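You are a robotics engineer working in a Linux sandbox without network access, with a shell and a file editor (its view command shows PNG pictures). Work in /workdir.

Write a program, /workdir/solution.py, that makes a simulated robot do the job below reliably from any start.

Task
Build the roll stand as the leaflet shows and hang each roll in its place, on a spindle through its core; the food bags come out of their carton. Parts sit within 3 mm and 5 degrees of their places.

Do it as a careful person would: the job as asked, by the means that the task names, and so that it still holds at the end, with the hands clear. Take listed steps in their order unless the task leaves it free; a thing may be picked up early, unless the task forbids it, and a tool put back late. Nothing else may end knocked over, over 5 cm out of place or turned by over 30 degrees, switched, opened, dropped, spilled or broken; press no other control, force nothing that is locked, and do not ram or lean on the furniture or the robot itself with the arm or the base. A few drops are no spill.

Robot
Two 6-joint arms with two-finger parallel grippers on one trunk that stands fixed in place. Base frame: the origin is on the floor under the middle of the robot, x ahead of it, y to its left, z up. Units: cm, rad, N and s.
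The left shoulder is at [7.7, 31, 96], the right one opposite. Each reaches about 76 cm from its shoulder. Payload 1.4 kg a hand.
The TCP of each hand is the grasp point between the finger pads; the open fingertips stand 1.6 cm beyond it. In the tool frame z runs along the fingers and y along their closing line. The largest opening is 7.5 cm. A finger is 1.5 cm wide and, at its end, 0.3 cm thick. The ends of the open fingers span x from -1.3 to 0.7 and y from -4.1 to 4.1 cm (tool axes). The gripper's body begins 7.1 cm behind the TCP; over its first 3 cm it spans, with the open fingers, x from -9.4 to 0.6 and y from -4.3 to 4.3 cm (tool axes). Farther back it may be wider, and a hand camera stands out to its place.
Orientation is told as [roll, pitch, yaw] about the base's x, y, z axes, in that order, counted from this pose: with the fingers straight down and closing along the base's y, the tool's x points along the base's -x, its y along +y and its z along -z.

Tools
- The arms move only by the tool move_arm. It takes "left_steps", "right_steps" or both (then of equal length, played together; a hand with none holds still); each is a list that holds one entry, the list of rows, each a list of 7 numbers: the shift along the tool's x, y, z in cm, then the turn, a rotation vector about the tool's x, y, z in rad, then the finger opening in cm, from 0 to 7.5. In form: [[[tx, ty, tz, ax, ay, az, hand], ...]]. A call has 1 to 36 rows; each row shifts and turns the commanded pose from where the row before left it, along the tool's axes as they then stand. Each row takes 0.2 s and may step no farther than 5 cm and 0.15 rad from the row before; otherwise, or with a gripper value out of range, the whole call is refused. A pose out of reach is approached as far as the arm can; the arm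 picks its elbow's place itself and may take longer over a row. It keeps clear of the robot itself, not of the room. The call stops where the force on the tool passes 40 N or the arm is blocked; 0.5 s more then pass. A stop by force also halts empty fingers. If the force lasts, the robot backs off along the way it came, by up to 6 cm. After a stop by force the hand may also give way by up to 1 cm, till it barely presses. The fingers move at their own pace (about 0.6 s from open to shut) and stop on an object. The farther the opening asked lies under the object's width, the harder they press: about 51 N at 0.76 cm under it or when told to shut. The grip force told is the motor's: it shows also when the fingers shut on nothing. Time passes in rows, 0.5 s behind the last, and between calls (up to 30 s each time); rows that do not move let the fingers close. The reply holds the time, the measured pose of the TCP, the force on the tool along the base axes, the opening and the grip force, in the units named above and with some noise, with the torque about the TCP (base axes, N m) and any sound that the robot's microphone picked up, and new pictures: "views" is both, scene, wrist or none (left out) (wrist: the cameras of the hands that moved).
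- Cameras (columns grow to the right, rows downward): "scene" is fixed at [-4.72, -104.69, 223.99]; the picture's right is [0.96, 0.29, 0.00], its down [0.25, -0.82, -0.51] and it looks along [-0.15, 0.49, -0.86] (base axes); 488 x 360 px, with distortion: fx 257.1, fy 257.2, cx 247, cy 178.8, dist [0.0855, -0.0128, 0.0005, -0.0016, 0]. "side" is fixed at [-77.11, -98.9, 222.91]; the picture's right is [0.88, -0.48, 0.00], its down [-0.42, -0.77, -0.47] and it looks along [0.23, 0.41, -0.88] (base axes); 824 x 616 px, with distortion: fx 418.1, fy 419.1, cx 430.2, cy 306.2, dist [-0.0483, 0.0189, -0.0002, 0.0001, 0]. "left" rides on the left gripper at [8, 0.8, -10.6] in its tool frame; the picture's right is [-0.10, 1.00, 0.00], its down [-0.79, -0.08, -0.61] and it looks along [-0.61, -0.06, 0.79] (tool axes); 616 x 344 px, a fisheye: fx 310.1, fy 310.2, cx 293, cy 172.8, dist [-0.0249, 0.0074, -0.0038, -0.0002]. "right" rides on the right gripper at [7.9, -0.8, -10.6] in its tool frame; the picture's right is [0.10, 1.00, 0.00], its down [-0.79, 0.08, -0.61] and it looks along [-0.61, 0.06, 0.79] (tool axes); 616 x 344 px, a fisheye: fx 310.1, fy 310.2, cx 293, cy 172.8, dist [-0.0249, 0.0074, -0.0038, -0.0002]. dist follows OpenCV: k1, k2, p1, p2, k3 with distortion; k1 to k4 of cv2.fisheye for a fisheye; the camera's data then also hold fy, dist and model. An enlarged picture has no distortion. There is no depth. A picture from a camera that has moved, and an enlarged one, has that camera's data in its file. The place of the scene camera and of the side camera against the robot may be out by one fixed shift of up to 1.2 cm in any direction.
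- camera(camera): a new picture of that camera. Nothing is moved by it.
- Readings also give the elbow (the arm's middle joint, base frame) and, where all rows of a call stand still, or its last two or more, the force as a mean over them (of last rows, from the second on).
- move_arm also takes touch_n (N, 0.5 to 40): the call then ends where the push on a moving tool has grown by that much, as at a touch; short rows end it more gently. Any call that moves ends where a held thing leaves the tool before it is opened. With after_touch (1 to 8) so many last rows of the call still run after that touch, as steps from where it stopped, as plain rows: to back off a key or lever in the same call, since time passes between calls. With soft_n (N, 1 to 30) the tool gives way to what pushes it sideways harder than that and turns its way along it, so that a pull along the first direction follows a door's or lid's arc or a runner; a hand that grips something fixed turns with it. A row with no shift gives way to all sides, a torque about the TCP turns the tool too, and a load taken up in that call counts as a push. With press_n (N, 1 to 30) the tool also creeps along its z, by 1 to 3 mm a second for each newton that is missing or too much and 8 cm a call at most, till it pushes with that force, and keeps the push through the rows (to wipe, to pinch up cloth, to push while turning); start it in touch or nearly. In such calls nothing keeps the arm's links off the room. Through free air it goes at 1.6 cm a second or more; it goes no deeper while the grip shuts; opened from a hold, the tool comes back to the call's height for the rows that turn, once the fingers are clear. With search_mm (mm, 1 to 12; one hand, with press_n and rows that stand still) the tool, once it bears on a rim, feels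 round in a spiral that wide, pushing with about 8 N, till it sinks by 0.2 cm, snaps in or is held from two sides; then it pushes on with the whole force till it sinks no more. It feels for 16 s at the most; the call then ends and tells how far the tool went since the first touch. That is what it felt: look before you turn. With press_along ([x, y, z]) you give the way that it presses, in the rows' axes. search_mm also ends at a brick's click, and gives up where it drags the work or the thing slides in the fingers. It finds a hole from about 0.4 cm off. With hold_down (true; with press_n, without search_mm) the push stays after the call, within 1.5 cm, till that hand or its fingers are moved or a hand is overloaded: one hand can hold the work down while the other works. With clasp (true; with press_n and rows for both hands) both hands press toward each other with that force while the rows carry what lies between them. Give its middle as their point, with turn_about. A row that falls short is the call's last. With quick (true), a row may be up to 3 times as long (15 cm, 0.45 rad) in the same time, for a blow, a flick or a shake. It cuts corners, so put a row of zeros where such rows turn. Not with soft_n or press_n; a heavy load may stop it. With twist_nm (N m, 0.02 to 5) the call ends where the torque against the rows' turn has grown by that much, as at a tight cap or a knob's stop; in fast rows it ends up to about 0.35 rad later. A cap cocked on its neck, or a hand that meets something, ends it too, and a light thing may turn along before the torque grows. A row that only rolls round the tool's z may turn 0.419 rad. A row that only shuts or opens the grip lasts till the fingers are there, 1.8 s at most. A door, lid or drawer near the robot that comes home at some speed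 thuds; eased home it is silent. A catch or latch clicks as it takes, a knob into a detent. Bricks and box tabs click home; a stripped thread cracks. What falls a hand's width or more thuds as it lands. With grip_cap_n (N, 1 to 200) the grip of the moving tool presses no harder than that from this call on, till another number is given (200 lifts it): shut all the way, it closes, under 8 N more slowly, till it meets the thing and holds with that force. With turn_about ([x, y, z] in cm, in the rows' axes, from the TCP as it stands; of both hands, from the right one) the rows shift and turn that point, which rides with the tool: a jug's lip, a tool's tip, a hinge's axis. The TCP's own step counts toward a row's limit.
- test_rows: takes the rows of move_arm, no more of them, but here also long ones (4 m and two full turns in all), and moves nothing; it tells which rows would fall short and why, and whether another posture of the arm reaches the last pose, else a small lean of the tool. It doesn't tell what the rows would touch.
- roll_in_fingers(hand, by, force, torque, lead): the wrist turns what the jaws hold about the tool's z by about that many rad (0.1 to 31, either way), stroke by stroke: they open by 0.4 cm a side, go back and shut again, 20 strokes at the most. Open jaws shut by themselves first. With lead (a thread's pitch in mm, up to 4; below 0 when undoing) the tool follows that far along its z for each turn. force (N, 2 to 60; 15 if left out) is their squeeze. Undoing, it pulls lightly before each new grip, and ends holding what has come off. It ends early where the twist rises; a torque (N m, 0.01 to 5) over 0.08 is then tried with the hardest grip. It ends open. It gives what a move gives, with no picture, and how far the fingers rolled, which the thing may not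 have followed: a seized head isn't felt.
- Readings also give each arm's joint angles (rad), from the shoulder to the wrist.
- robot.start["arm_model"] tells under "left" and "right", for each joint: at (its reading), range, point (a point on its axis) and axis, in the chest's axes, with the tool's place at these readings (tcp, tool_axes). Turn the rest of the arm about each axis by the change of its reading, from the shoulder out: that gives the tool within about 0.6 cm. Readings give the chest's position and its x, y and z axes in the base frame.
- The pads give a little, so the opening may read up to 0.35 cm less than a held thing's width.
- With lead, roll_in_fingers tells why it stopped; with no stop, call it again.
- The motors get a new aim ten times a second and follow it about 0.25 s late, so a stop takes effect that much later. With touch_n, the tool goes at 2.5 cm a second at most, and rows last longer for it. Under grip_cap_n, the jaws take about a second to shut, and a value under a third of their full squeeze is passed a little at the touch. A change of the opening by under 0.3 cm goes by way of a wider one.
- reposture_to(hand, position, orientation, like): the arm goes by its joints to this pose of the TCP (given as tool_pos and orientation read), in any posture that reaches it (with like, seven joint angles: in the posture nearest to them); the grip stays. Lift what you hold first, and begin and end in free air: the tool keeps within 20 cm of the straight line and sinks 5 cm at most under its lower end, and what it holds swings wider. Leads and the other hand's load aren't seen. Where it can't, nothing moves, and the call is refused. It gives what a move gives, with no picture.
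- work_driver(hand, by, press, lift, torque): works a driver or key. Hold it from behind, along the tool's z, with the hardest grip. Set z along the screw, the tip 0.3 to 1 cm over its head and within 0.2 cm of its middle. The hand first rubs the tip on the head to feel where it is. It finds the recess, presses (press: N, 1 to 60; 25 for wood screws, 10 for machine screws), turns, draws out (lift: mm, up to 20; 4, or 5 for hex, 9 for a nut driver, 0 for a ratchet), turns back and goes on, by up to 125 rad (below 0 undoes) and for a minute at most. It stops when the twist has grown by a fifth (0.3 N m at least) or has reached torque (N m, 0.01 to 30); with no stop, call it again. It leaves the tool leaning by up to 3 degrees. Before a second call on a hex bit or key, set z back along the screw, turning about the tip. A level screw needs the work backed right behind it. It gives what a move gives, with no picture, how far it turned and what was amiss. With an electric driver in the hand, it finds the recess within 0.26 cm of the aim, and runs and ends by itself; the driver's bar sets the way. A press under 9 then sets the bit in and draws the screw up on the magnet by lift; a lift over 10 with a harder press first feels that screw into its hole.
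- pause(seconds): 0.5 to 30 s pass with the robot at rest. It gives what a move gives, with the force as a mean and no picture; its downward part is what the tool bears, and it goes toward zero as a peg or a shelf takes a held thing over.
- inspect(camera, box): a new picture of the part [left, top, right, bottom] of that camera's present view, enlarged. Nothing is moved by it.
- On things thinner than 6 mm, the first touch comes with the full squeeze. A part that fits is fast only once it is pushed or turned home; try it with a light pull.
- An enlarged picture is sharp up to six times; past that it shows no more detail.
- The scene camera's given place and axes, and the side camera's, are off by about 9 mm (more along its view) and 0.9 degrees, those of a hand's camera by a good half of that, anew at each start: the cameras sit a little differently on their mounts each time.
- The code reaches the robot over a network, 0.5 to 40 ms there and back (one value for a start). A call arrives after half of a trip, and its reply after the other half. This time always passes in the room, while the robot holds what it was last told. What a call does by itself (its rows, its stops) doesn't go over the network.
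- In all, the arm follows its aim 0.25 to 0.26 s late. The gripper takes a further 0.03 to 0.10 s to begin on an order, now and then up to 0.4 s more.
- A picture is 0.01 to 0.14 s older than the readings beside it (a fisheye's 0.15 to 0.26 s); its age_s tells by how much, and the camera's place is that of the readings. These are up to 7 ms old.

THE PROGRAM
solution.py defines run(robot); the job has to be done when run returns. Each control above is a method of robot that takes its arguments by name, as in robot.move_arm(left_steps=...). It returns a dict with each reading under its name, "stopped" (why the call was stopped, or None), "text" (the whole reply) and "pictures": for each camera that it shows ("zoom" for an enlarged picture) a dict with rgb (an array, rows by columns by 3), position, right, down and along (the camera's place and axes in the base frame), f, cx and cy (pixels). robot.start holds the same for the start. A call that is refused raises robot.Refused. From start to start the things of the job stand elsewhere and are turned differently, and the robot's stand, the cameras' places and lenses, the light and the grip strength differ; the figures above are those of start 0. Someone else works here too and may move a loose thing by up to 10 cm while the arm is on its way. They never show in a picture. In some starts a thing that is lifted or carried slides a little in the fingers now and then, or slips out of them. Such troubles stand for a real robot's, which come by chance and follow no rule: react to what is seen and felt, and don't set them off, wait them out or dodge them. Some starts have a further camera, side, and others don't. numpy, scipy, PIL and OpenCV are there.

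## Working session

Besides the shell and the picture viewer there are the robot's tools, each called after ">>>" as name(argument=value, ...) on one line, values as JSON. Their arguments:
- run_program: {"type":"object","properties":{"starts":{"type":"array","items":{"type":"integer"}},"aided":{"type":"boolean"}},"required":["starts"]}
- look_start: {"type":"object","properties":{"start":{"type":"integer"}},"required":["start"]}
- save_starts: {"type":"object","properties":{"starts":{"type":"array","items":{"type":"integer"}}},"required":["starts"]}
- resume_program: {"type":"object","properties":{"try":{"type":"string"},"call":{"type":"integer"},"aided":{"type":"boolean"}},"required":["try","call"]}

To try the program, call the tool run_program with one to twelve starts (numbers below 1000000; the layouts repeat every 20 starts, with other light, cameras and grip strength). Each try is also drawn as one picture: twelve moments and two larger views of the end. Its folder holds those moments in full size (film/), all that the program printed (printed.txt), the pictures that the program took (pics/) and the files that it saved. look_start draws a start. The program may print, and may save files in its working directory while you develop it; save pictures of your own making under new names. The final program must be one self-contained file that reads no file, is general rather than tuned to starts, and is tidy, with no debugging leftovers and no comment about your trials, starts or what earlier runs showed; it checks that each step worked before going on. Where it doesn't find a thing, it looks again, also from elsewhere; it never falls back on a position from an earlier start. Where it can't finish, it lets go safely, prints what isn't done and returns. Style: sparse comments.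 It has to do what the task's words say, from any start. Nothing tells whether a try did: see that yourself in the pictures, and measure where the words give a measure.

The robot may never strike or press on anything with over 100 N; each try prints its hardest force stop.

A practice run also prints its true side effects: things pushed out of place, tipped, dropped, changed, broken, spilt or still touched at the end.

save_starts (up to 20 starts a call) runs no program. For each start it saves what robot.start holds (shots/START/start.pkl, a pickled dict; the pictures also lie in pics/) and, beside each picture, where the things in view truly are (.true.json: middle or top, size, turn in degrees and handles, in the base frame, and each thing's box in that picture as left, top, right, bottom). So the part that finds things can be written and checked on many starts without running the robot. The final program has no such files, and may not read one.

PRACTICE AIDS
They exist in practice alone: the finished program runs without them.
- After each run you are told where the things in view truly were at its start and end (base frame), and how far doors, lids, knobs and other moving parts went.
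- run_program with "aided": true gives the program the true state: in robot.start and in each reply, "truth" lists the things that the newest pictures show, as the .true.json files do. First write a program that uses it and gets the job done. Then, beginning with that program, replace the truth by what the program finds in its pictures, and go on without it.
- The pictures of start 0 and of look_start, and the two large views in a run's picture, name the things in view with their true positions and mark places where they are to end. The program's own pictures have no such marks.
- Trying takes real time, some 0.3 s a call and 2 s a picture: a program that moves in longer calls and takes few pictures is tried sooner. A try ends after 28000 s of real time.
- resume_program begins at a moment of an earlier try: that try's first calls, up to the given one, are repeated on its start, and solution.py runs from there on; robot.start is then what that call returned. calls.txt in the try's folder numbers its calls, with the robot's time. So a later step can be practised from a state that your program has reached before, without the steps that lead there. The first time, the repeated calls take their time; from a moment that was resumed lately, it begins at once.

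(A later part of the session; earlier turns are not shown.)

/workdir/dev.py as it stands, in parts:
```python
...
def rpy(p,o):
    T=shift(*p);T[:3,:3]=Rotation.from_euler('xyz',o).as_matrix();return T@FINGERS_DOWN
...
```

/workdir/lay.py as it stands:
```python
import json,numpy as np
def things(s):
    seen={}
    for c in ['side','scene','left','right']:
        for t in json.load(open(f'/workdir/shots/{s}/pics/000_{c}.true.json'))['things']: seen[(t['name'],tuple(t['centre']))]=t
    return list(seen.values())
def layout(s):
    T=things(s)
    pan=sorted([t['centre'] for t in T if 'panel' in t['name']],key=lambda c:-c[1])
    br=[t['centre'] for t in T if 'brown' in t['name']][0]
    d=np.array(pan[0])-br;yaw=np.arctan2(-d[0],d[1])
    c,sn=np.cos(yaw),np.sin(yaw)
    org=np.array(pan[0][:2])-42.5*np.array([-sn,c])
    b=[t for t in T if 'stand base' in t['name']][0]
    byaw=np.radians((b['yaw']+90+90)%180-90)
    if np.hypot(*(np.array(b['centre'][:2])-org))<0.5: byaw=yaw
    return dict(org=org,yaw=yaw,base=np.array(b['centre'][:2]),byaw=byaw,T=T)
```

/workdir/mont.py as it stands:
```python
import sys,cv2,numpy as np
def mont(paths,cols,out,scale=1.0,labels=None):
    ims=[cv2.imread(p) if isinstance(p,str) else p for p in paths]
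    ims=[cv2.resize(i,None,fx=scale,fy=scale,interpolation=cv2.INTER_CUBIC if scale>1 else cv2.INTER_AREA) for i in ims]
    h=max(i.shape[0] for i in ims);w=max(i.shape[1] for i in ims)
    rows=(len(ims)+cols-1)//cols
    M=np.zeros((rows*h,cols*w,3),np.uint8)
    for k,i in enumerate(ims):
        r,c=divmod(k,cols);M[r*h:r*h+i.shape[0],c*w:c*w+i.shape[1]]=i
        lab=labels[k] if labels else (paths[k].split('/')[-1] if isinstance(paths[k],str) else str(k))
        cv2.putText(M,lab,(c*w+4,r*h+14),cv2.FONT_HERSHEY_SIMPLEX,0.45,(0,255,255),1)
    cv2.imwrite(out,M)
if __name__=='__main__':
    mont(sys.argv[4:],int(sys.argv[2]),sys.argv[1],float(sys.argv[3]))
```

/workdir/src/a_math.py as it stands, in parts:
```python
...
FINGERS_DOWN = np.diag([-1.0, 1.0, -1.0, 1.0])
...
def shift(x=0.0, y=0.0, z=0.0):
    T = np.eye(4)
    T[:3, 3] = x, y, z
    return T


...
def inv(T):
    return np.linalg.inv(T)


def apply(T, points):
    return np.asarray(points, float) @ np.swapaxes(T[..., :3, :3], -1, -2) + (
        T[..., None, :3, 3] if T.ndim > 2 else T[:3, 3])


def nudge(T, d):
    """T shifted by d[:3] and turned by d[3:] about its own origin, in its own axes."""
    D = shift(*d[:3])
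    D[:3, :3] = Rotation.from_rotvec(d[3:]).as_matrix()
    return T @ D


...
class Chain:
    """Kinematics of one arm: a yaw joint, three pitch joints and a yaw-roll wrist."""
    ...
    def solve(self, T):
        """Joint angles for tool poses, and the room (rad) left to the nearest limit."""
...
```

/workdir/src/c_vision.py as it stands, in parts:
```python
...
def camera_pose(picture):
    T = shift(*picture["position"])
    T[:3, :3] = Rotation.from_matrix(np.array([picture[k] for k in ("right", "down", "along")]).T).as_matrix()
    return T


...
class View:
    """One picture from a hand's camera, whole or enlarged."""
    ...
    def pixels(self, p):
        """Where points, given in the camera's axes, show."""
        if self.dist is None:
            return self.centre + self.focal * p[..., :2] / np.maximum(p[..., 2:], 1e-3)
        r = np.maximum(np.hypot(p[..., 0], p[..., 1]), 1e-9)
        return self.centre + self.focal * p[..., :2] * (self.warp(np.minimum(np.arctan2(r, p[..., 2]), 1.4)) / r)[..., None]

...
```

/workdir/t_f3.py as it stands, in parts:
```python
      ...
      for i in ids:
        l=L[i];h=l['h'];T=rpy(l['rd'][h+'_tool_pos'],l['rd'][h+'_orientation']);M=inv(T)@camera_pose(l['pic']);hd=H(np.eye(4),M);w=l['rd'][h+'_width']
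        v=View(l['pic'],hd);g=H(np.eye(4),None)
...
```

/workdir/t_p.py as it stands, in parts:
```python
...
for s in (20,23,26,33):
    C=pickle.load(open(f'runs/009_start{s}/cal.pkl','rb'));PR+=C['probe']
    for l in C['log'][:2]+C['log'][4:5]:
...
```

View /workdir/v/a.png

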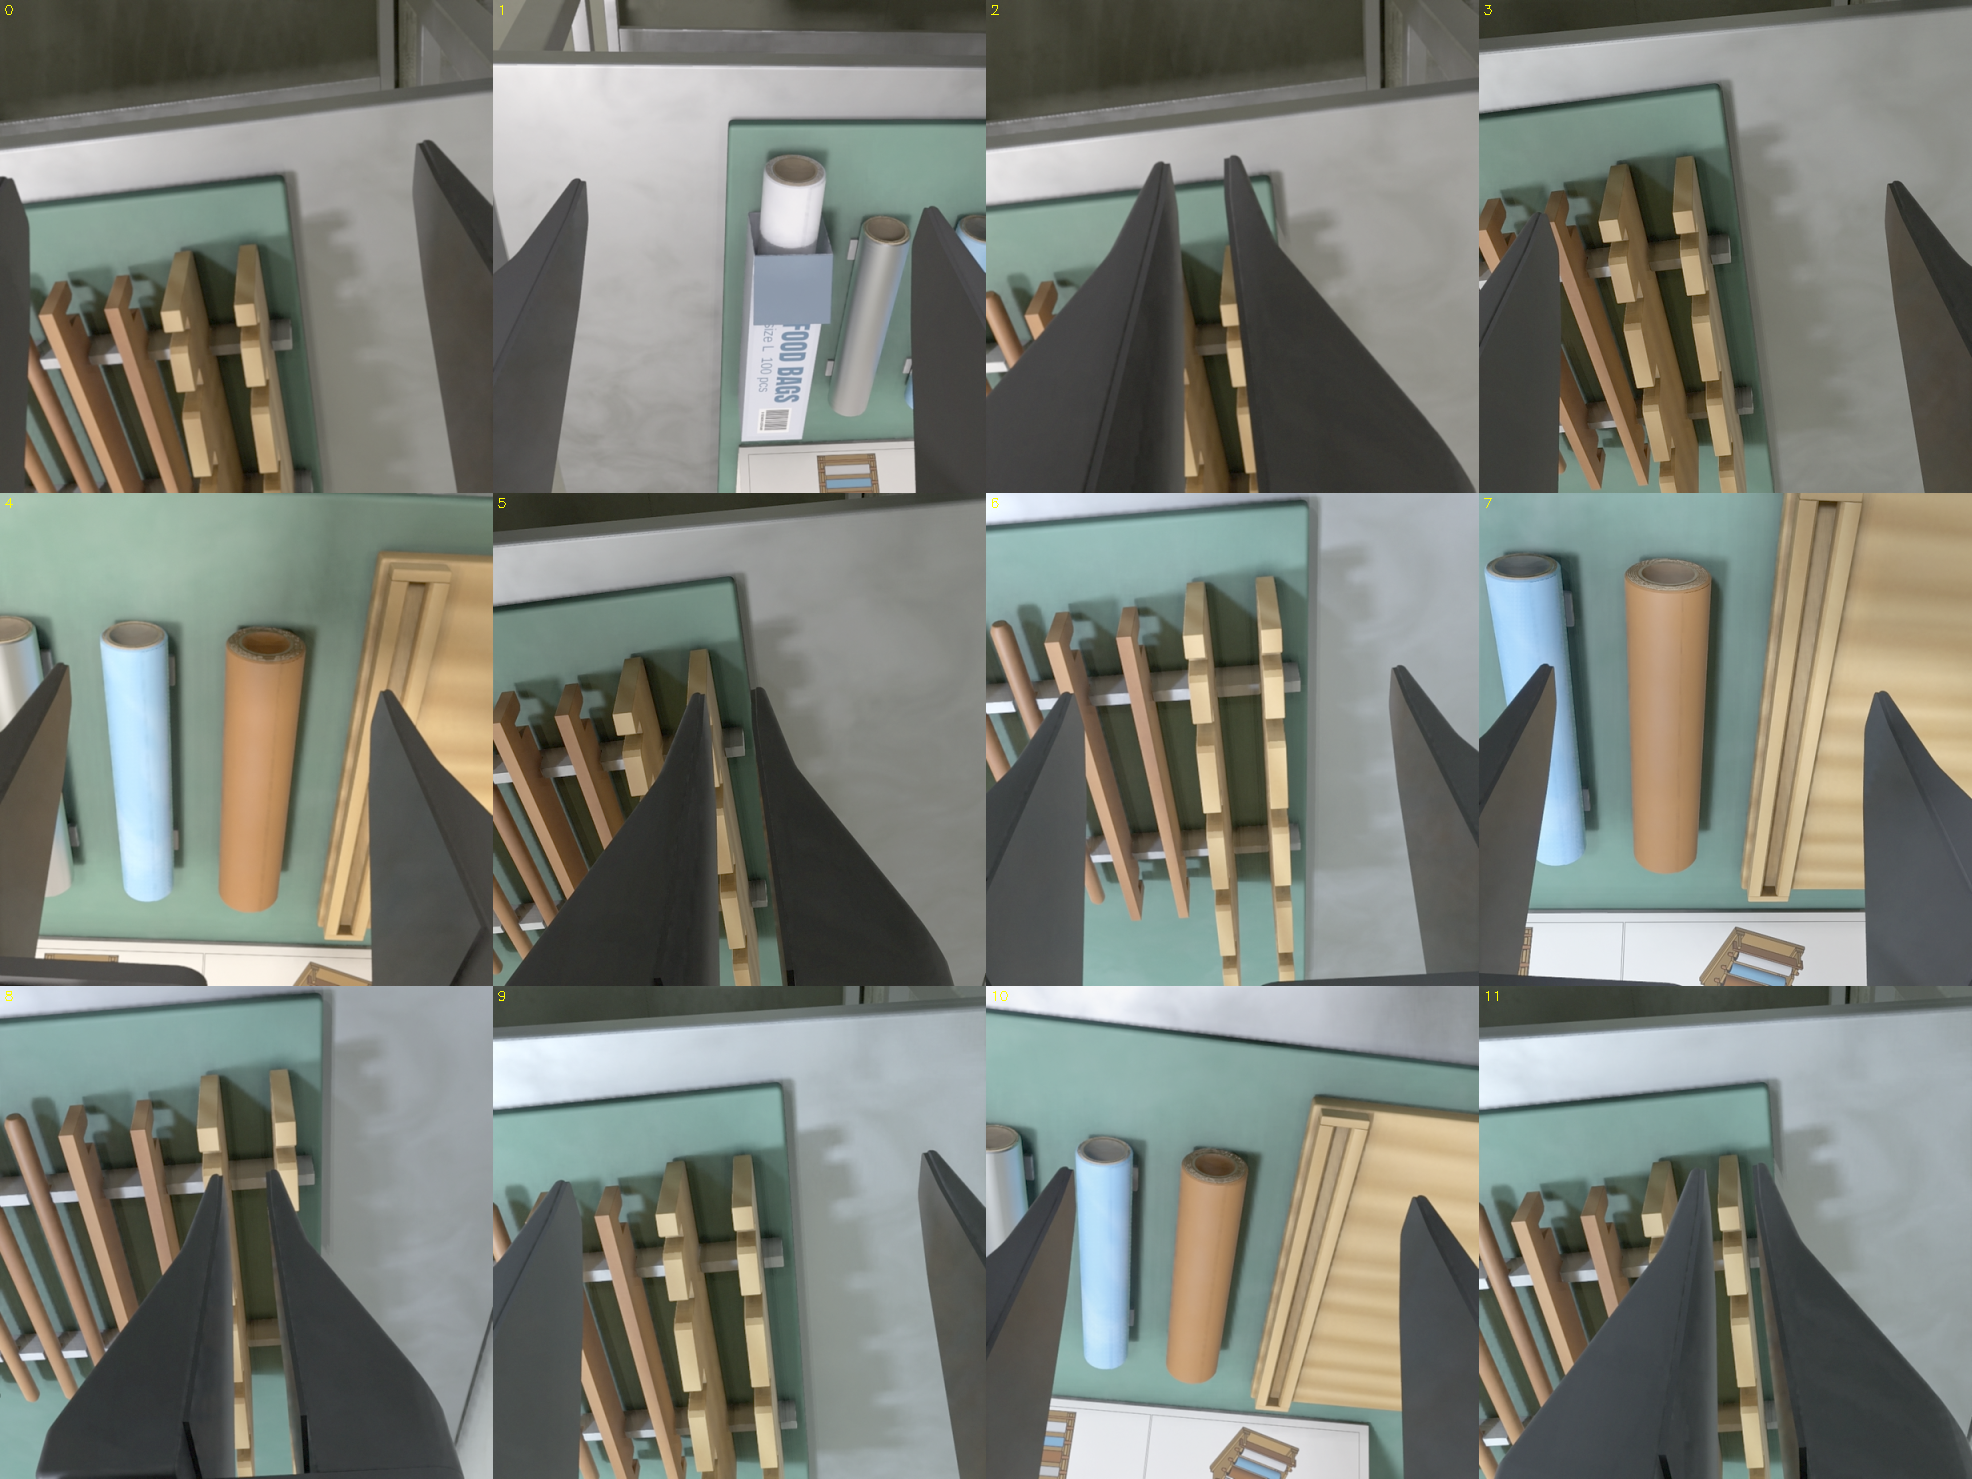

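```bash
cd /workdir && cat > t_f4.py <<'EOF'
from dev import *
from scipy.optimize import least_squares
from scipy.ndimage import map_coordinates
KZ=np.array([1.6,1.2,0.6,-0.4,-1.2,-2.2,-3.2,-4.0,-4.8])
G0=np.r_[np.interp(-KZ,[-1.6,1.2,4.8],[.5,.65,.6]),np.interp(-KZ,[-1.6,1.2,4.8],[-1.1,-3.1,-6]),np.interp(-KZ,[-1.6,1.2,4.8],[.3,.56,2.4]),0.0]
def edges(G,sd,w):
    xn,xf,t=G[:-1].reshape(3,-1);y0=w/2+G[-1]
    return [np.c_[x,sd*(y0+y),KZ] for x,y in((xn,t),(xn,0*t),(xf,0*t))]
def dense(e): 
    s=np.linspace(0,len(e)-1,33);return np.c_[[np.interp(s,np.arange(len(e)),e[:,k]) for k in range(3)]].T
def sil(v,M,G,sd,w,rows):
    U=[v.pixels(apply(inv(M),dense(e))) for e in edges(G,sd,w)]
    c=np.array([np.interp(rows,u[:,1],u[:,0],left=np.nan,right=np.nan) for u in U])
    tip=(U[0][0]+U[1][0])/2
    return np.nanmin(np.r_[c,[np.full(len(rows),1e4)]],0),np.nanmax(np.r_[c,[np.full(len(rows),-1e4)]],0),tip,U[0][-1,1]
D=[];cams={}
for s in (20,23,26,33):
    for l in pickle.load(open(f'runs/009_start{s}/cal.pkl','rb'))['log']:
        h=l['h'];T=rpy(l['rd'][h+'_tool_pos'],l['rd'][h+'_orientation']);M=inv(T)@camera_pose(l['pic'])
        c=cams.setdefault((s,h),dict(M=M,k=len(cams)))
        for p in (l['zoom'],):
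            v=View(p,None);v.g=np.log(v.rgb.mean(-1)+12);D.append((c['k'],c['M'],v,l['rd'][h+'_width']))
n=len(cams);C=np.zeros((n,6));G=G0.copy()
def camM(M,d): return nudge(shift(*d[:3])@M,np.r_[0,0,0,d[3:]])
def at(v,x,y): return map_coordinates(v.g,[y,x],order=1,mode='nearest')
rng=np.random.default_rng(0)
def score(k,d):
    t=0
    for kk,M,v,w in D:
        if kk!=k: continue
        for sd in(-1,1):
            _,_,tip,end=sil(v,camM(M,d),G,sd,w,np.array([0.]));rows=np.arange(tip[1]+4,min(tip[1]+260,610),6.)
            a,b,_,_=sil(v,camM(M,d),G,sd,w,rows)
            t+=np.tanh(at(v,a-4,rows)-at(v,a+4,rows)).sum()+np.tanh(at(v,b+4,rows)-at(v,b-4,rows)).sum()+6*np.tanh(at(v,tip[:1],tip[1:]-5)-at(v,tip[:1],tip[1:]+5)).sum()
    return t
for k in range(n):
    mu=np.zeros(3);sg=np.ones(3)*.45
    for it in range(7):
        S=mu+sg*rng.normal(size=(60 if it else 200,3));sc=np.array([score(k,np.r_[x,0,0,0]) for x in S]);E=S[np.argsort(-sc)[:8]];mu=E.mean(0);sg=E.std(0)*1.2+.01
    C[k,:3]=mu;print(k,mu,sc.max())
for it in range(4):
    O=[];R=[12,7,5,4][it]
    for k,M,v,w in D:
        for sd in(-1,1):
            Mk=camM(M,C[k]);_,_,tip,end=sil(v,Mk,G,sd,w,np.array([0.]));rows=np.arange(tip[1]+8,min(end-5,610),5.)
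            a,b,_,_=sil(v,Mk,G,sd,w,rows);st=np.arange(-R,R+.1,.25);o=[]
            for e,sg in((a,-1),(b,1)):
                x=e[:,None]+st;y=np.repeat(rows[:,None],len(st),1);lin=np.exp(at(v,x+.75,y))-np.exp(at(v,x-.75,y));g=sg*lin
                o.append((e+st[g.argmax(1)],(g.max(1)>5)&(e>R+3)&(e<612-R)))
            x=np.full(len(st),tip[0]);g=np.exp(at(v,x,tip[1]+st-.75))-np.exp(at(v,x,tip[1]+st+.75))
            O.append((k,M,v,w,sd,rows,o,tip[1]+st[g.argmax()],g.max()>5 and 5<tip[0]<610))
    def res(x):
        G=x[:len(G0)];C=x[len(G0):].reshape(n,6);r=[(G-G0)/.3,(C/[.4,.4,.4,.007,.007,.007]).ravel(),[(G[0]-.5)*100],np.diff(G[:9],2)*10,np.diff(G[9:18]-G0[9:18],2)*2]
        for k,M,v,w,sd,rows,o,ty,tok in O:
            a,b,tip,_=sil(v,camM(M,C[k]),G,sd,w,rows)
            r+=[np.clip(a-o[0][0],-20,20)[o[0][1]]*.5,np.clip(b-o[1][0],-20,20)[o[1][1]]*.5,np.repeat([(tip[1]-ty)*tok],6)]
        return np.concatenate(r)
    s=least_squares(res,np.r_[G,C.ravel()],loss='soft_l1',max_nfev=8,diff_step=None,x_scale=np.r_[np.ones(len(G)),np.tile([1,1,1,.02,.02,.02],n)])
    G=s.x[:len(G0)];C=s.x[len(G0):].reshape(n,6);print('mad',np.median(abs(s.fun))*2,(abs(s.fun)<.75).mean())
print(KZ);print(G[:-1].reshape(3,-1),G[-1]);print(C*[1,1,1,57,57,57]);print(C.mean(0))
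pickle.dump((G,C,list(cams)),open('fing.pkl','wb'))
ims=[]
for k,M,v,w in D[:6]+D[12:14]:
    im=(255*(v.rgb[...,::-1]/255)**.6).astype(np.uint8).copy()
    for sd in(-1,1):
        for e in edges(G,sd,w):
            for u in v.pixels(apply(inv(camM(M,C[k])),dense(e))): cv2.circle(im,tuple((u*16).astype(int)),16,(0,255,255),-1,cv2.LINE_AA,4)
    ims.append(im)
mont(ims,4,'v/a.png',.8)
EOF
time python3 t_f4.py 2>&1 | grep -v Warn
```

```text
0 [-0.23 -0.18  0.4 ] 82.29896
1 [-0.06 -0.42  0.46] 242.78822
2 [0.06 0.01 0.72] 179.40793
3 [ 0.57  0.27 -0.61] 240.77129
4 [ 0.44 -0.16 -0.29] 185.72993
5 [ 0.31  0.01 -0.3 ] 238.33835
6 [ 0.02 -0.31  0.15] 127.36015
7 [-0.06 -0.27  0.4 ] 250.43163
mad 1.6351696399488844 0.47497661365762395
mad 0.7453299649638723 0.7133285474994018
mad 0.6608156141923871 0.7656716417910447
mad 0.621590467729277 0.7991398937515811
[ 1.6  1.2  0.6 -0.4 -1.2 -2.2 -3.2 -4.  -4.8]
[[ 0.5   0.37  0.4   0.43  0.43  0.42  0.41  0.42  0.47]
 [-0.94 -1.32 -1.89 -2.49 -2.98 -3.66 -4.7  -5.36 -6.  ]
 [ 0.24  0.38  0.47  0.62  0.8   1.23  1.66  1.99  2.28]] 0.02036825705180814
[[-0.1  -0.19  0.11  0.18  0.11  0.26]
 [-0.01 -0.36  0.36 -0.06 -0.25  0.08]
 [ 0.06  0.12  0.63 -0.08 -0.35  0.18]
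 [ 0.74  0.14 -1.09 -0.02  0.43  0.09]
 [ 0.5  -0.12 -0.38 -0.29 -0.14 -0.15]
 [ 0.32  0.04 -0.55  0.26 -0.12  0.22]
 [ 0.06 -0.19  0.14 -0.29 -0.33  0.08]
 [-0.06 -0.26  0.29  0.09 -0.07  0.16]]
[ 0.19 -0.1  -0.06 -0.   -0.    0.  ]
real	0m26.927s
user	0m27.997s
sys	0m0.564s
```

View /workdir/v/a.png

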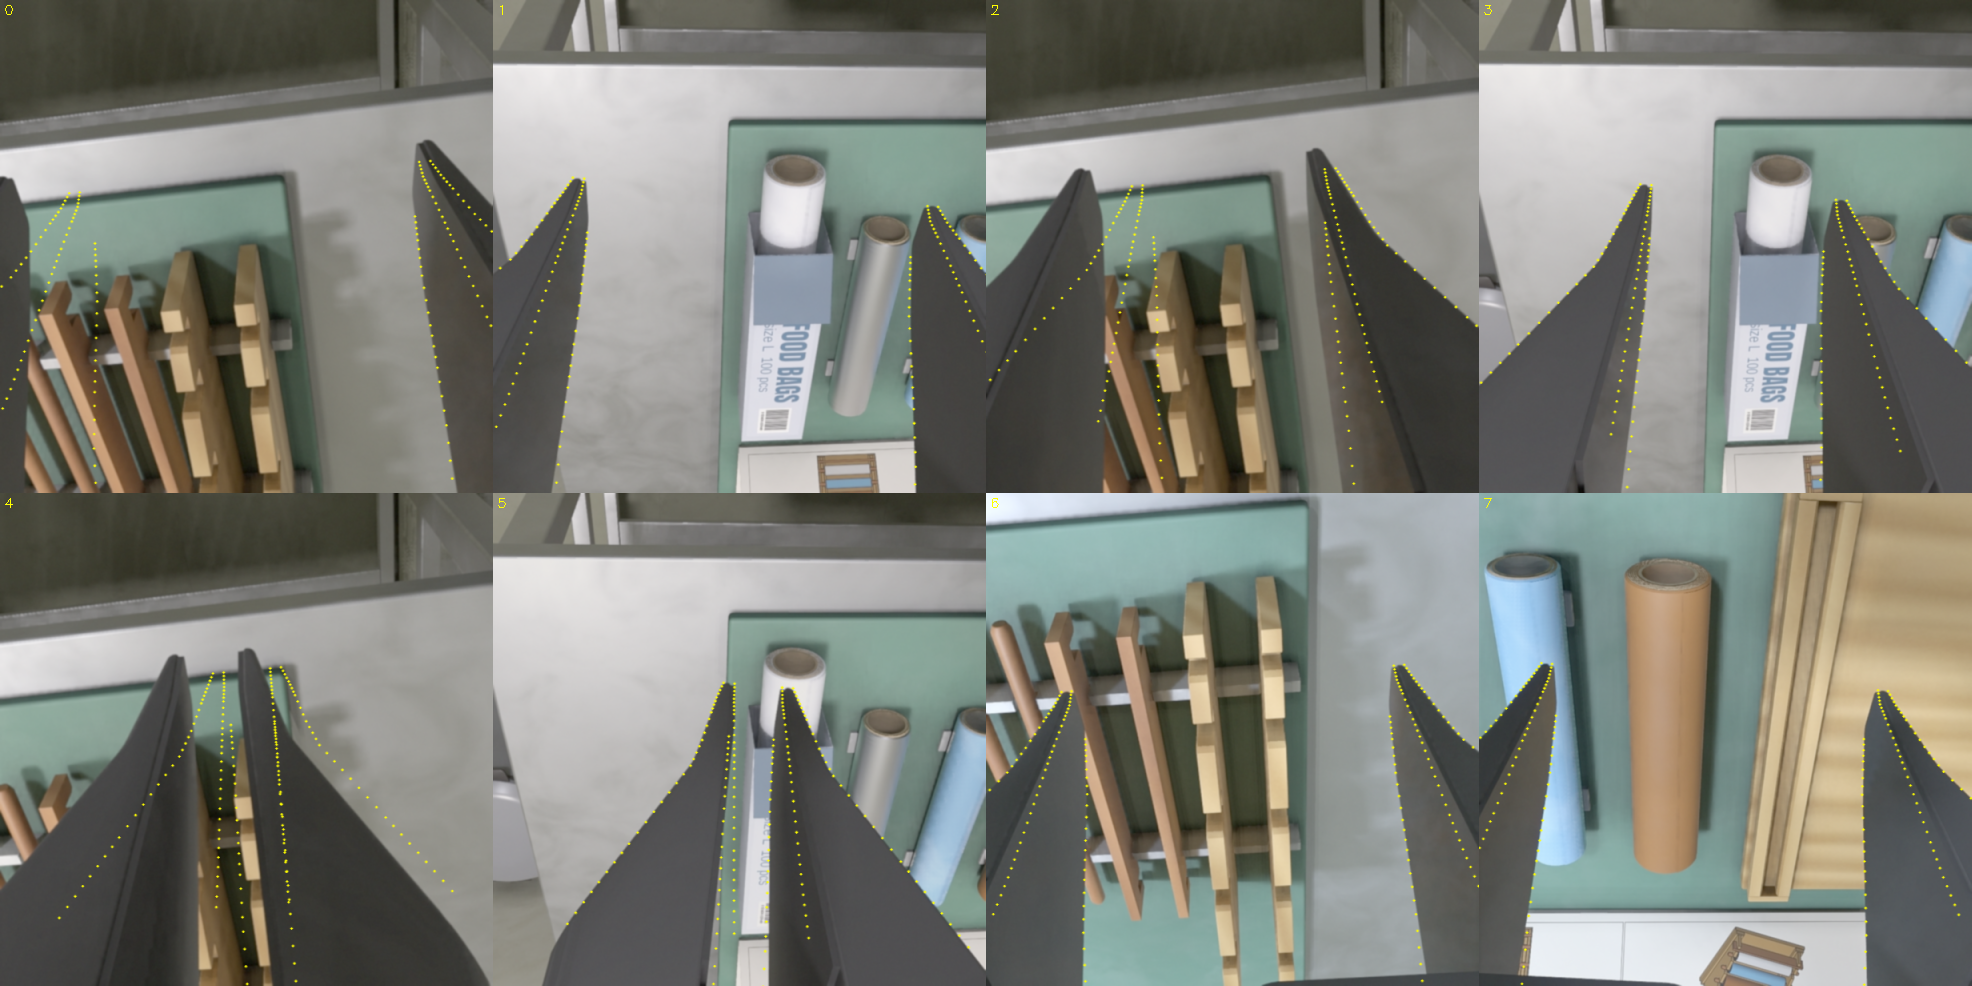

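```bash
cd /workdir && sed -i 's/sg=np.ones(3)\*.45/sg=np.ones(3)*.7/; s/(60 if it else 200,3)/(80 if it else 700,3)/; s/for it in range(7)/for it in range(8)/' t_f4.py && time python3 t_f4.py 2>&1 | grep -v Warn
cat > t_p2.py <<'EOF'
from dev import *
PR=[]
for s in (20,23,26,33):
    C=pickle.load(open(f'runs/009_start{s}/cal.pkl','rb'));PR+=C['probe']
ch=Chain(C['model']['right'],np.array([0,0,96.]))
T=np.array([p['T'] for p in PR]);bad=np.array(['short' in p['r']['text'] for p in PR])
print(ch.points, ch.tool, ch.limits)
im=np.full((700,1500,3),255,np.uint8)
cam=apply(T,[[8,0,-11]])[:,0];w=apply(T,[[-4.4,0,-21]])[:,0]
for k,(P,name) in enumerate(((cam,'cam'),(T[:,:3,3],'tcp'),(w,'wrist'))):
  for p,b in zip(P,bad):
    c=(0,0,255) if b else (0,160,0)
    cv2.circle(im,(int(k*500+100+p[0]*10),int(350-(p[2]-70)*7)),2,c,-1)
    cv2.circle(im,(int(k*500+100+p[0]*10),int(400-p[1]*4.5)),2,c,-1)
  for x in range(-10,40,10): cv2.line(im,(k*500+100+x*10,0),(k*500+100+x*10,700),(200,200,200));cv2.putText(im,str(x),(k*500+100+x*10,360),0,.4,(0,0,0))
for z in range(70,120,10): cv2.line(im,(0,350-(z-70)*7),(1500,350-(z-70)*7),(200,200,200));cv2.putText(im,str(z),(0,350-(z-70)*7),0,.4,(0,0,0))
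for y in range(-60,1,10): cv2.line(im,(0,int(400-y*4.5)),(1500,int(400-y*4.5)),(200,200,200));cv2.putText(im,str(y),(0,int(400-y*4.5)),0,.4,(0,0,0))
cv2.imwrite('v/b.png',im)
EOF
python3 t_p2.py
```

```text
0 [-0.13 -0.19  0.28] 87.5294
1 [-0.05 -0.42  0.42] 244.26282
2 [0.06 0.01 0.72] 180.05673
3 [ 0.71  0.26 -0.92] 268.09332
4 [ 0.43 -0.17 -0.26] 185.64726
5 [ 0.34  0.01 -0.35] 239.76126
6 [ 0.04 -0.31  0.16] 127.44802
7 [-0.06 -0.27  0.41] 250.87509
mad 1.7039920710440128 0.464494961331146
mad 0.720855344638494 0.7140105922002888
mad 0.5964070829796526 0.7809310430669654
mad 0.5480404385235431 0.812452543659833
[ 1.6  1.2  0.6 -0.4 -1.2 -2.2 -3.2 -4.  -4.8]
[[ 0.49  0.39  0.41  0.43  0.45  0.44  0.42  0.42  0.46]
 [-0.85 -1.24 -1.84 -2.45 -2.93 -3.66 -4.69 -5.36 -6.  ]
 [ 0.25  0.36  0.46  0.62  0.78  1.21  1.64  1.97  2.28]] 0.021375659913291004
[[-0.02 -0.16 -0.05  0.12 -0.    0.56]
 [ 0.01 -0.34  0.31 -0.05 -0.36  0.14]
 [ 0.07  0.13  0.56  0.02 -0.4   0.23]
 [ 0.76  0.15 -1.16 -0.02  0.41  0.14]
 [ 0.52 -0.12 -0.43 -0.29 -0.13 -0.15]
 [ 0.33  0.04 -0.62  0.34 -0.12  0.27]
 [ 0.08 -0.14  0.13 -0.43 -0.53  0.08]
 [-0.04 -0.26  0.23  0.11 -0.06  0.2 ]]
[ 0.21 -0.09 -0.13 -0.   -0.    0.  ]
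[[  6.   -30.    91.91]
 [  8.   -30.    96.  ]
 [  8.   -30.   122.4 ]
 [ 32.5  -30.   128.4 ]
 [ 39.9  -30.   132.35]
 [ 43.43 -30.   128.4 ]] [[ -0.    -0.     1.    56.52]
 [ -0.     1.     0.   -30.  ]
 [ -1.    -0.    -0.   123.99]
 [  0.     0.     0.     1.  ]] [[-2.58  3.02]
 [-1.54  2.06]
 [ 0.03  3.05]
 [-1.54  1.54]
 [ 0.03  3.11]
 [-2.06  2.06]]
real	0m48.325s
user	0m48.583s
sys	0m0.506s
```

View /workdir/v/b.png

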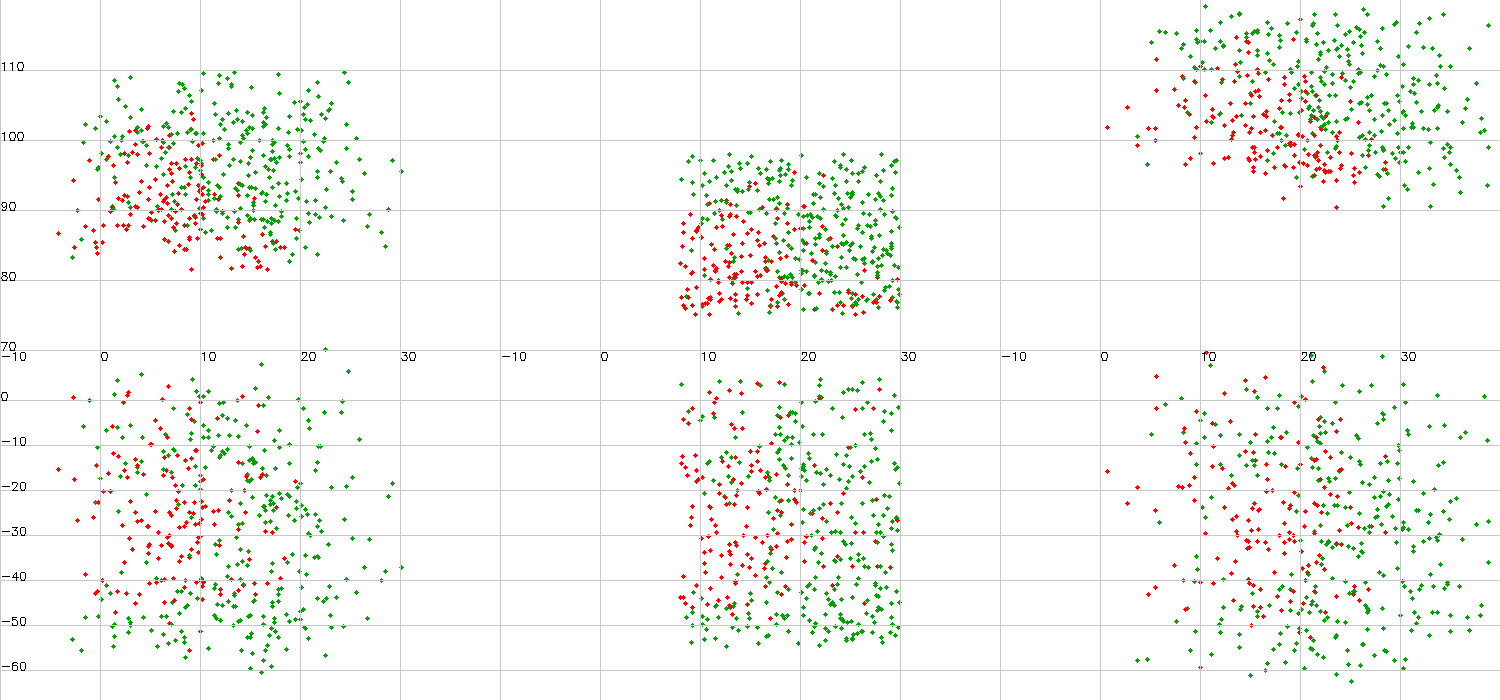

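```bash
cd /workdir && python3 - <<'EOF'
import cv2,glob
from mont import mont
ims=[]
for s in (0,9,10,19):
    for c in ('side','scene'):
        f=f'shots/{s}/pics/000_{c}.png'
        im=cv2.imread(f)
        if im is None: continue
        ims.append(im)
print([i.shape for i in ims])
mont(ims,3,'v/a.png',0.8)
EOF
ls runs/009_start20/film runs/009_start20
```

```text
[(616, 824, 3), (360, 488, 3), (616, 824, 3), (360, 488, 3), (616, 824, 3), (360, 488, 3), (616, 824, 3), (360, 488, 3)]
runs/009_start20:
cal.pkl
calls.txt
film
film.png
pics
printed.txt
solution.py

runs/009_start20/film:
00_0s.png
01_0s.png
02_0s.png
03_5s.png
04_5s.png
05_5s.png
06_5s.png
07_5s.png
08_5s.png
09_6s.png
10_6s.png
11_6s.png
```

View /workdir/v/a.png

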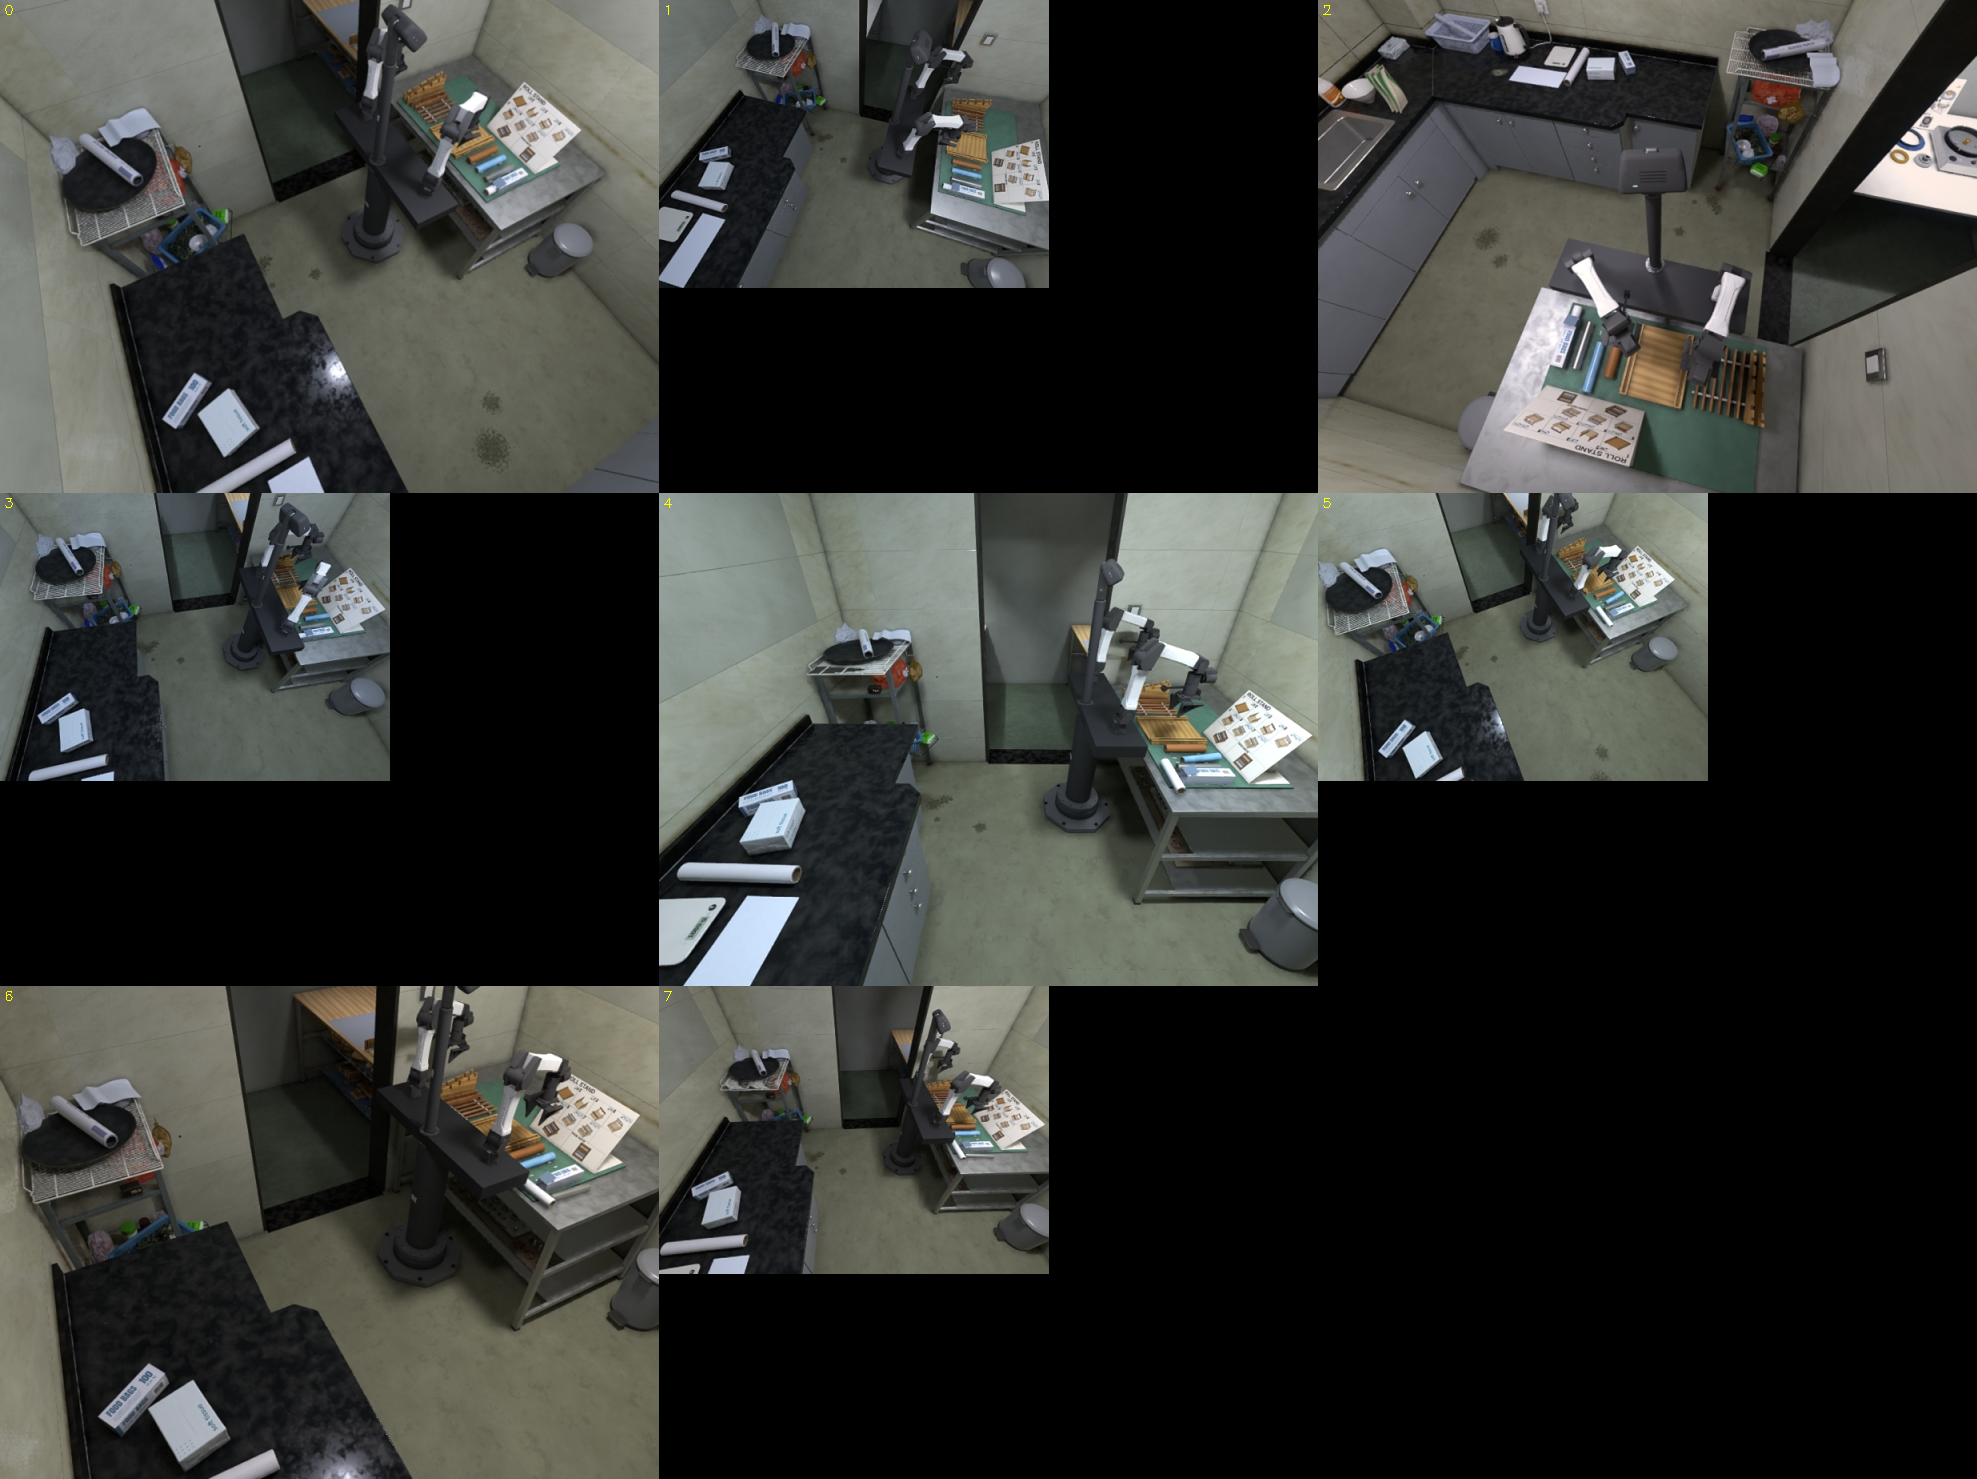

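```bash
cd /workdir && cat > t_p2.py <<'EOF'
from dev import *
import re
PR=[]
for s in (20,23,26,33):
    C=pickle.load(open(f'runs/009_start{s}/cal.pkl','rb'));PR+=C['probe']
ch=Chain(C['model']['right'],np.array([0,0,96.]))
T=np.array([p['T'] for p in PR]);bad=np.array(['short' in p['r']['text'] for p in PR])
q,room=ch.solve(T);cam=apply(T,[[8,0,-11]])[:,0]
for i in np.flatnonzero(bad&(cam[:,0]>11.5)):
    print(T[i,:3,3],Rotation.from_matrix((T[i]@FINGERS_DOWN)[:3,:3]).as_euler('xyz'),'cam',cam[i],'q',q[i],re.findall(r'row \d+ \(|short by [\d.]+',PR[i]['r']['text']))
print()
for i in np.flatnonzero(~bad&(cam[:,0]<11.5)&(cam[:,2]<93)):
    print(T[i,:3,3],Rotation.from_matrix((T[i]@FINGERS_DOWN)[:3,:3]).as_euler('xyz'),'cam',cam[i],'q',q[i])
EOF
python3 t_p2.py
```

```text
[ 12.11 -34.64  77.16] [0.43 0.14 1.18] cam [ 13.86 -42.4   88.2 ] q [-0.08  0.25  2.74  0.6   1.57 -1.24] ['row 2 (', 'short by 5.0']
[ 14.16 -18.62  83.33] [0.01 0.33 1.22] cam [ 12.95 -22.39  96.34] q [ 1.05  0.21  2.36  0.91  1.61 -0.16] ['row 2 (', 'short by 3.7']
[ 27.78 -36.96  80.32] [-0.34 -0.59  0.17] cam [ 14.95 -35.43  84.57] q [-0.15 -0.22  2.95 -0.24  1.72 -0.26] ['row 2 (', 'short by 4.0']
[ 12.95 -33.64  80.34] [0.44 0.19 1.24] cam [ 15.41 -40.83  91.62] q [ 0.05  0.14  2.67  0.8   1.57 -1.14] ['row 2 (', 'short by 5.0']
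[27.99  2.33 77.62] [ 0.32 -0.52  0.  ] cam [15.86 -1.13 82.71] q [ 0.99  0.44  2.29 -0.16  1.79  0.84] ['row 2 (', 'short by 3.1']
[ 26.38 -29.51  75.43] [-0.   -0.11  0.  ] cam [ 17.27 -29.5   85.52] q [0.02 0.28 2.56 0.2  1.57 0.02] ['row 2 (', 'short by 0.9']
[ 23.7  -34.76  76.31] [ 0.49 -0.29  0.34] cam [ 15.55 -43.13  83.28] q [-0.54  0.4   2.44  0.54  1.05 -1.01] ['row 2 (', 'short by 1.8']
[ 26.23 -17.13  77.67] [ 0.28 -0.45  0.  ] cam [ 14.43 -20.18  83.7 ] q [ 0.45  0.04  2.83 -0.25  1.5   0.4 ] ['row 2 (', 'short by 4.6']
[ 29.8  -26.73  80.11] [-0.26 -0.51  0.  ] cam [ 17.64 -23.91  85.51] q [0.36 0.   2.68 0.07 1.99 0.35] ['row 2 (', 'short by 1.4']
[ 14.65 -28.14  77.15] [ 0.41 -0.56  1.39] cam [ 16.75 -40.88  81.43] q [-0.25  0.22  2.73  0.7   1.09 -1.88] ['row 2 (', 'short by 3.3']
[ 25.54 -29.46  77.87] [-0.41 -0.35  0.  ] cam [ 14.57 -25.07  84.61] q [0.37 0.11 2.7  0.16 2.08 0.4 ] ['row 2 (', 'short by 4.4']
[ 17.19 -33.13  77.15] [ 0.25 -0.21  0.79] cam [ 12.04 -42.17  85.92] q [-0.35  0.04  2.77  0.48  1.28 -1.18] ['row 2 (', 'short by 5.4']
[ 27.56 -31.43  77.08] [-0.19 -0.33  0.  ] cam [ 16.52 -29.3   84.74] q [0.09 0.1  2.71 0.02 1.79 0.08] ['row 2 (', 'short by 2.4']
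[ 14.29 -36.89  85.23] [-0.43  0.49 -0.  ] cam [ 11.9  -32.34  97.82] q [-0.    0.16  2.51  0.97  2.   -0.  ] ['row 2 (', 'short by 3.5']
[ 15.76 -11.38  80.52] [-0.17  0.44  1.55] cam [ 13.86 -13.96  93.74] q [ 1.33  0.55  2.06  0.92  1.83 -0.21] ['row 2 (', 'short by 6.3']
[25.54 -2.18 75.03] [-0.48 -0.31  0.19] cam [14.21  0.87 81.91] q [1.1  0.85 1.65 0.89 2.09 1.06] ['row 2 (', 'short by 4.8']
[ 25.27 -37.1   76.24] [ 0.26 -0.5   0.  ] cam [ 13.12 -39.92  81.68] q [-0.64  0.15  2.77 -0.03  1.07 -0.64] ['row 2 (', 'short by 5.8']
[ 26.42 -45.2   81.42] [-0.37 -0.53  0.  ] cam [ 14.33 -41.18  86.17] q [-0.51 -0.16  2.83 -0.17  1.66 -0.43] ['row 2 (', 'short by 4.3']
[21.92  0.39 78.06] [ 0.43 -0.24 -0.  ] cam [11.79 -4.21 85.89] q [ 0.95  0.34  2.43 -0.11  1.5   0.92] ['row 2 (', 'short by 6.7']
[ 29.03 -37.25  77.03] [ 0.23 -0.32 -0.  ] cam [ 18.09 -39.77  84.7 ] q [-0.46  0.26  2.5   0.2   1.22 -0.47] ['row 2 (', 'short by 0.9']
[ 23.2  -41.12  75.82] [ 0.2  -0.34 -0.  ] cam [ 12.03 -43.27  83.27] q [-0.74  0.22  2.63  0.17  1.19 -0.75] ['row 2 (', 'short by 6.0']
[ 23.72 -25.02  84.81] [-0.05 -0.43 -0.  ] cam [ 11.87 -24.5   91.46] q [ 0.37 -0.45  2.72  0.48  1.77  0.34] ['row 2 (', 'short by 0.9']
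[ 19.2  -27.59  79.66] [ 0.44  0.45 -0.79] cam [ 13.83 -28.87  92.1 ] q [-0.57  0.32  2.62  0.55  1.05  0.22] ['row 2 (', 'short by 0.8']
[ 24.31 -20.89  76.41] [-0.4  -0.01  0.  ] cam [ 16.23 -16.58  86.47] q [0.61 0.49 2.27 0.62 1.9  0.65] ['row 2 (', 'short by 0.9']
[27.32 -2.   76.74] [ 0.47 -0.48  0.  ] cam [15.7  -6.97 81.77] q [ 0.84  0.39  2.54 -0.44  1.57  0.72] ['row 2 (', 'short by 3.3']
[ 27.62 -22.06  76.72] [-0.46 -0.47  0.  ] cam [ 16.03 -17.16  81.86] q [0.68 0.34 2.49 0.27 2.22 0.78] ['row 2 (', 'short by 3.1']
[ 24.89 -10.63  78.2 ] [-0.47 -0.37  0.98] cam [ 14.66 -17.06  84.45] q [1.08 0.26 2.52 0.04 2.07 0.1 ] ['row 2 (', 'short by 3.7']
[ 19.63 -22.74  79.15] [-0.   -0.53  1.48] cam [ 18.45 -35.14  84.6 ] q [ 0.2  -0.27  2.9   0.34  1.07 -1.23] ['row 2 (', 'short by 0.8']
[ 16.76 -30.08  81.32] [-0.26 -0.46 -1.57] cam [ 19.57 -18.16  87.24] q [ 0.21 -0.07  2.66  0.92  1.95  1.91] ['row 2 (', 'short by 1.2']

[ 10.24 -48.1   76.27] [ 0.29  0.26 -0.  ] cam [  5.19 -51.25  88.5 ] q [-1.07  0.53  2.29  0.7   1.65 -1.02]
[ 13.3  -45.93  82.6 ] [ 0.17 -0.31  0.22] cam [  3.01 -50.16  90.43] q [-1.21 -0.03  2.5   0.8   1.24 -1.48]
[  8.6  -48.38  77.58] [ 0.46 -0.43  0.  ] cam [ -2.77 -53.29  83.2 ] q [-1.55  0.47  2.26  0.91  1.18 -1.76]
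[19.58 -3.01 83.09] [-0.46 -0.08  0.  ] cam [10.82  1.91 92.26] q [1.12 0.68 1.6  1.26 1.83 1.19]
[ 12.68 -54.77  84.55] [-0.41 -0.42  0.  ] cam [  1.25 -50.37  90.46] q [-1.33 -0.29  2.72  0.19  1.3  -1.17]
[19.51 -4.8  79.69] [-0.14 -0.29  0.  ] cam [ 8.73 -3.25 87.84] q [1.13 0.37 2.16 0.62 1.89 1.15]
[ 11.56 -53.03  81.33] [ 0.17 -0.23 -0.  ] cam [  1.3  -54.87  90.07] q [-1.34  0.23  2.27  0.75  1.31 -1.37]
[19.21 -8.28 80.38] [-0.33 -0.19 -0.  ] cam [ 9.42 -4.7  89.12] q [1.08 0.43 2.07 0.85 1.89 1.14]
[ 18.81 -51.35  84.89] [-0.49 -0.26  0.  ] cam [  8.58 -46.12  92.17] q [-0.79 -0.28  2.72  0.17  1.74 -0.77]
[ 11.87 -48.3   79.86] [ 0.28  0.27 -1.19] cam [  7.28 -44.89  92.21] q [-1.4   0.46  2.18  0.82  1.35 -0.2 ]
[ 13.48 -45.32  83.27] [ 0.31 -0.29 -0.  ] cam [  2.84 -48.64  91.07] q [-1.23  0.04  2.42  0.88  1.21 -1.31]
[ 16.75 -16.06  78.44] [0.07 0.12 0.  ] cam [ 10.08 -16.8   90.27] q [0.64 0.18 2.56 0.46 1.45 0.65]
[19.04 -2.82 80.73] [-0.34 -0.11  0.  ] cam [ 9.95  0.8  90.18] q [1.12 0.61 1.78 1.02 1.81 1.17]
[ 14.79 -50.38  78.76] [-0.23  0.39  0.  ] cam [ 11.4  -47.89  91.7 ] q [-0.72  0.39  2.39  0.49  2.   -0.73]
[19.99 -9.47 82.87] [-0.1  -0.11 -0.  ] cam [10.81 -8.4  92.84] q [0.93 0.2  2.23 0.72 1.72 0.94]
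[20.15 -0.5  80.95] [ 0.5 -0.2  0. ] cam [10.38 -5.75 88.82] q [ 0.95  0.18  2.5  -0.06  1.43  0.93]
[ 22.67 -15.49  81.23] [-0.4  -0.43  0.  ] cam [ 11.18 -11.2   87.12] q [0.97 0.23 2.34 0.7  2.14 1.1 ]
[ 16.63 -45.09  81.63] [ 0.45 -0.16 -0.  ] cam [  7.17 -49.9   90.13] q [-1.06  0.29  2.27  0.92  1.22 -1.15]
[ 13.89 -51.14  75.18] [0.21 0.15 0.  ] cam [  7.58 -53.44  87.01] q [-1.03  0.56  2.21  0.63  1.59 -1.02]
[18.76 -8.39 80.4 ] [-0.15  0.01  0.  ] cam [10.82 -6.76 91.32] q [0.95 0.37 2.16 0.74 1.65 0.95]
[ 20.9  -13.06  78.1 ] [-0.37 -0.18  0.59] cam [ 10.58 -15.09  86.72] q [1.06 0.32 2.37 0.46 1.99 0.51]
[ 13.26 -50.62  79.9 ] [0.38 0.05 0.  ] cam [  5.75 -54.7   90.48] q [-1.14  0.47  2.11  0.93  1.45 -1.15]
[ 10.48 -53.28  80.68] [ 0.23 -0.54 -0.  ] cam [ -1.9  -55.75  85.74] q [-1.57  0.32  2.23  0.85  1.05 -1.71]
[ 19.13 -12.89  84.45] [-0.16 -0.41 -0.  ] cam [  7.5  -11.12  91.27] q [ 1.07 -0.04  2.42  0.71  2.    1.1 ]
```

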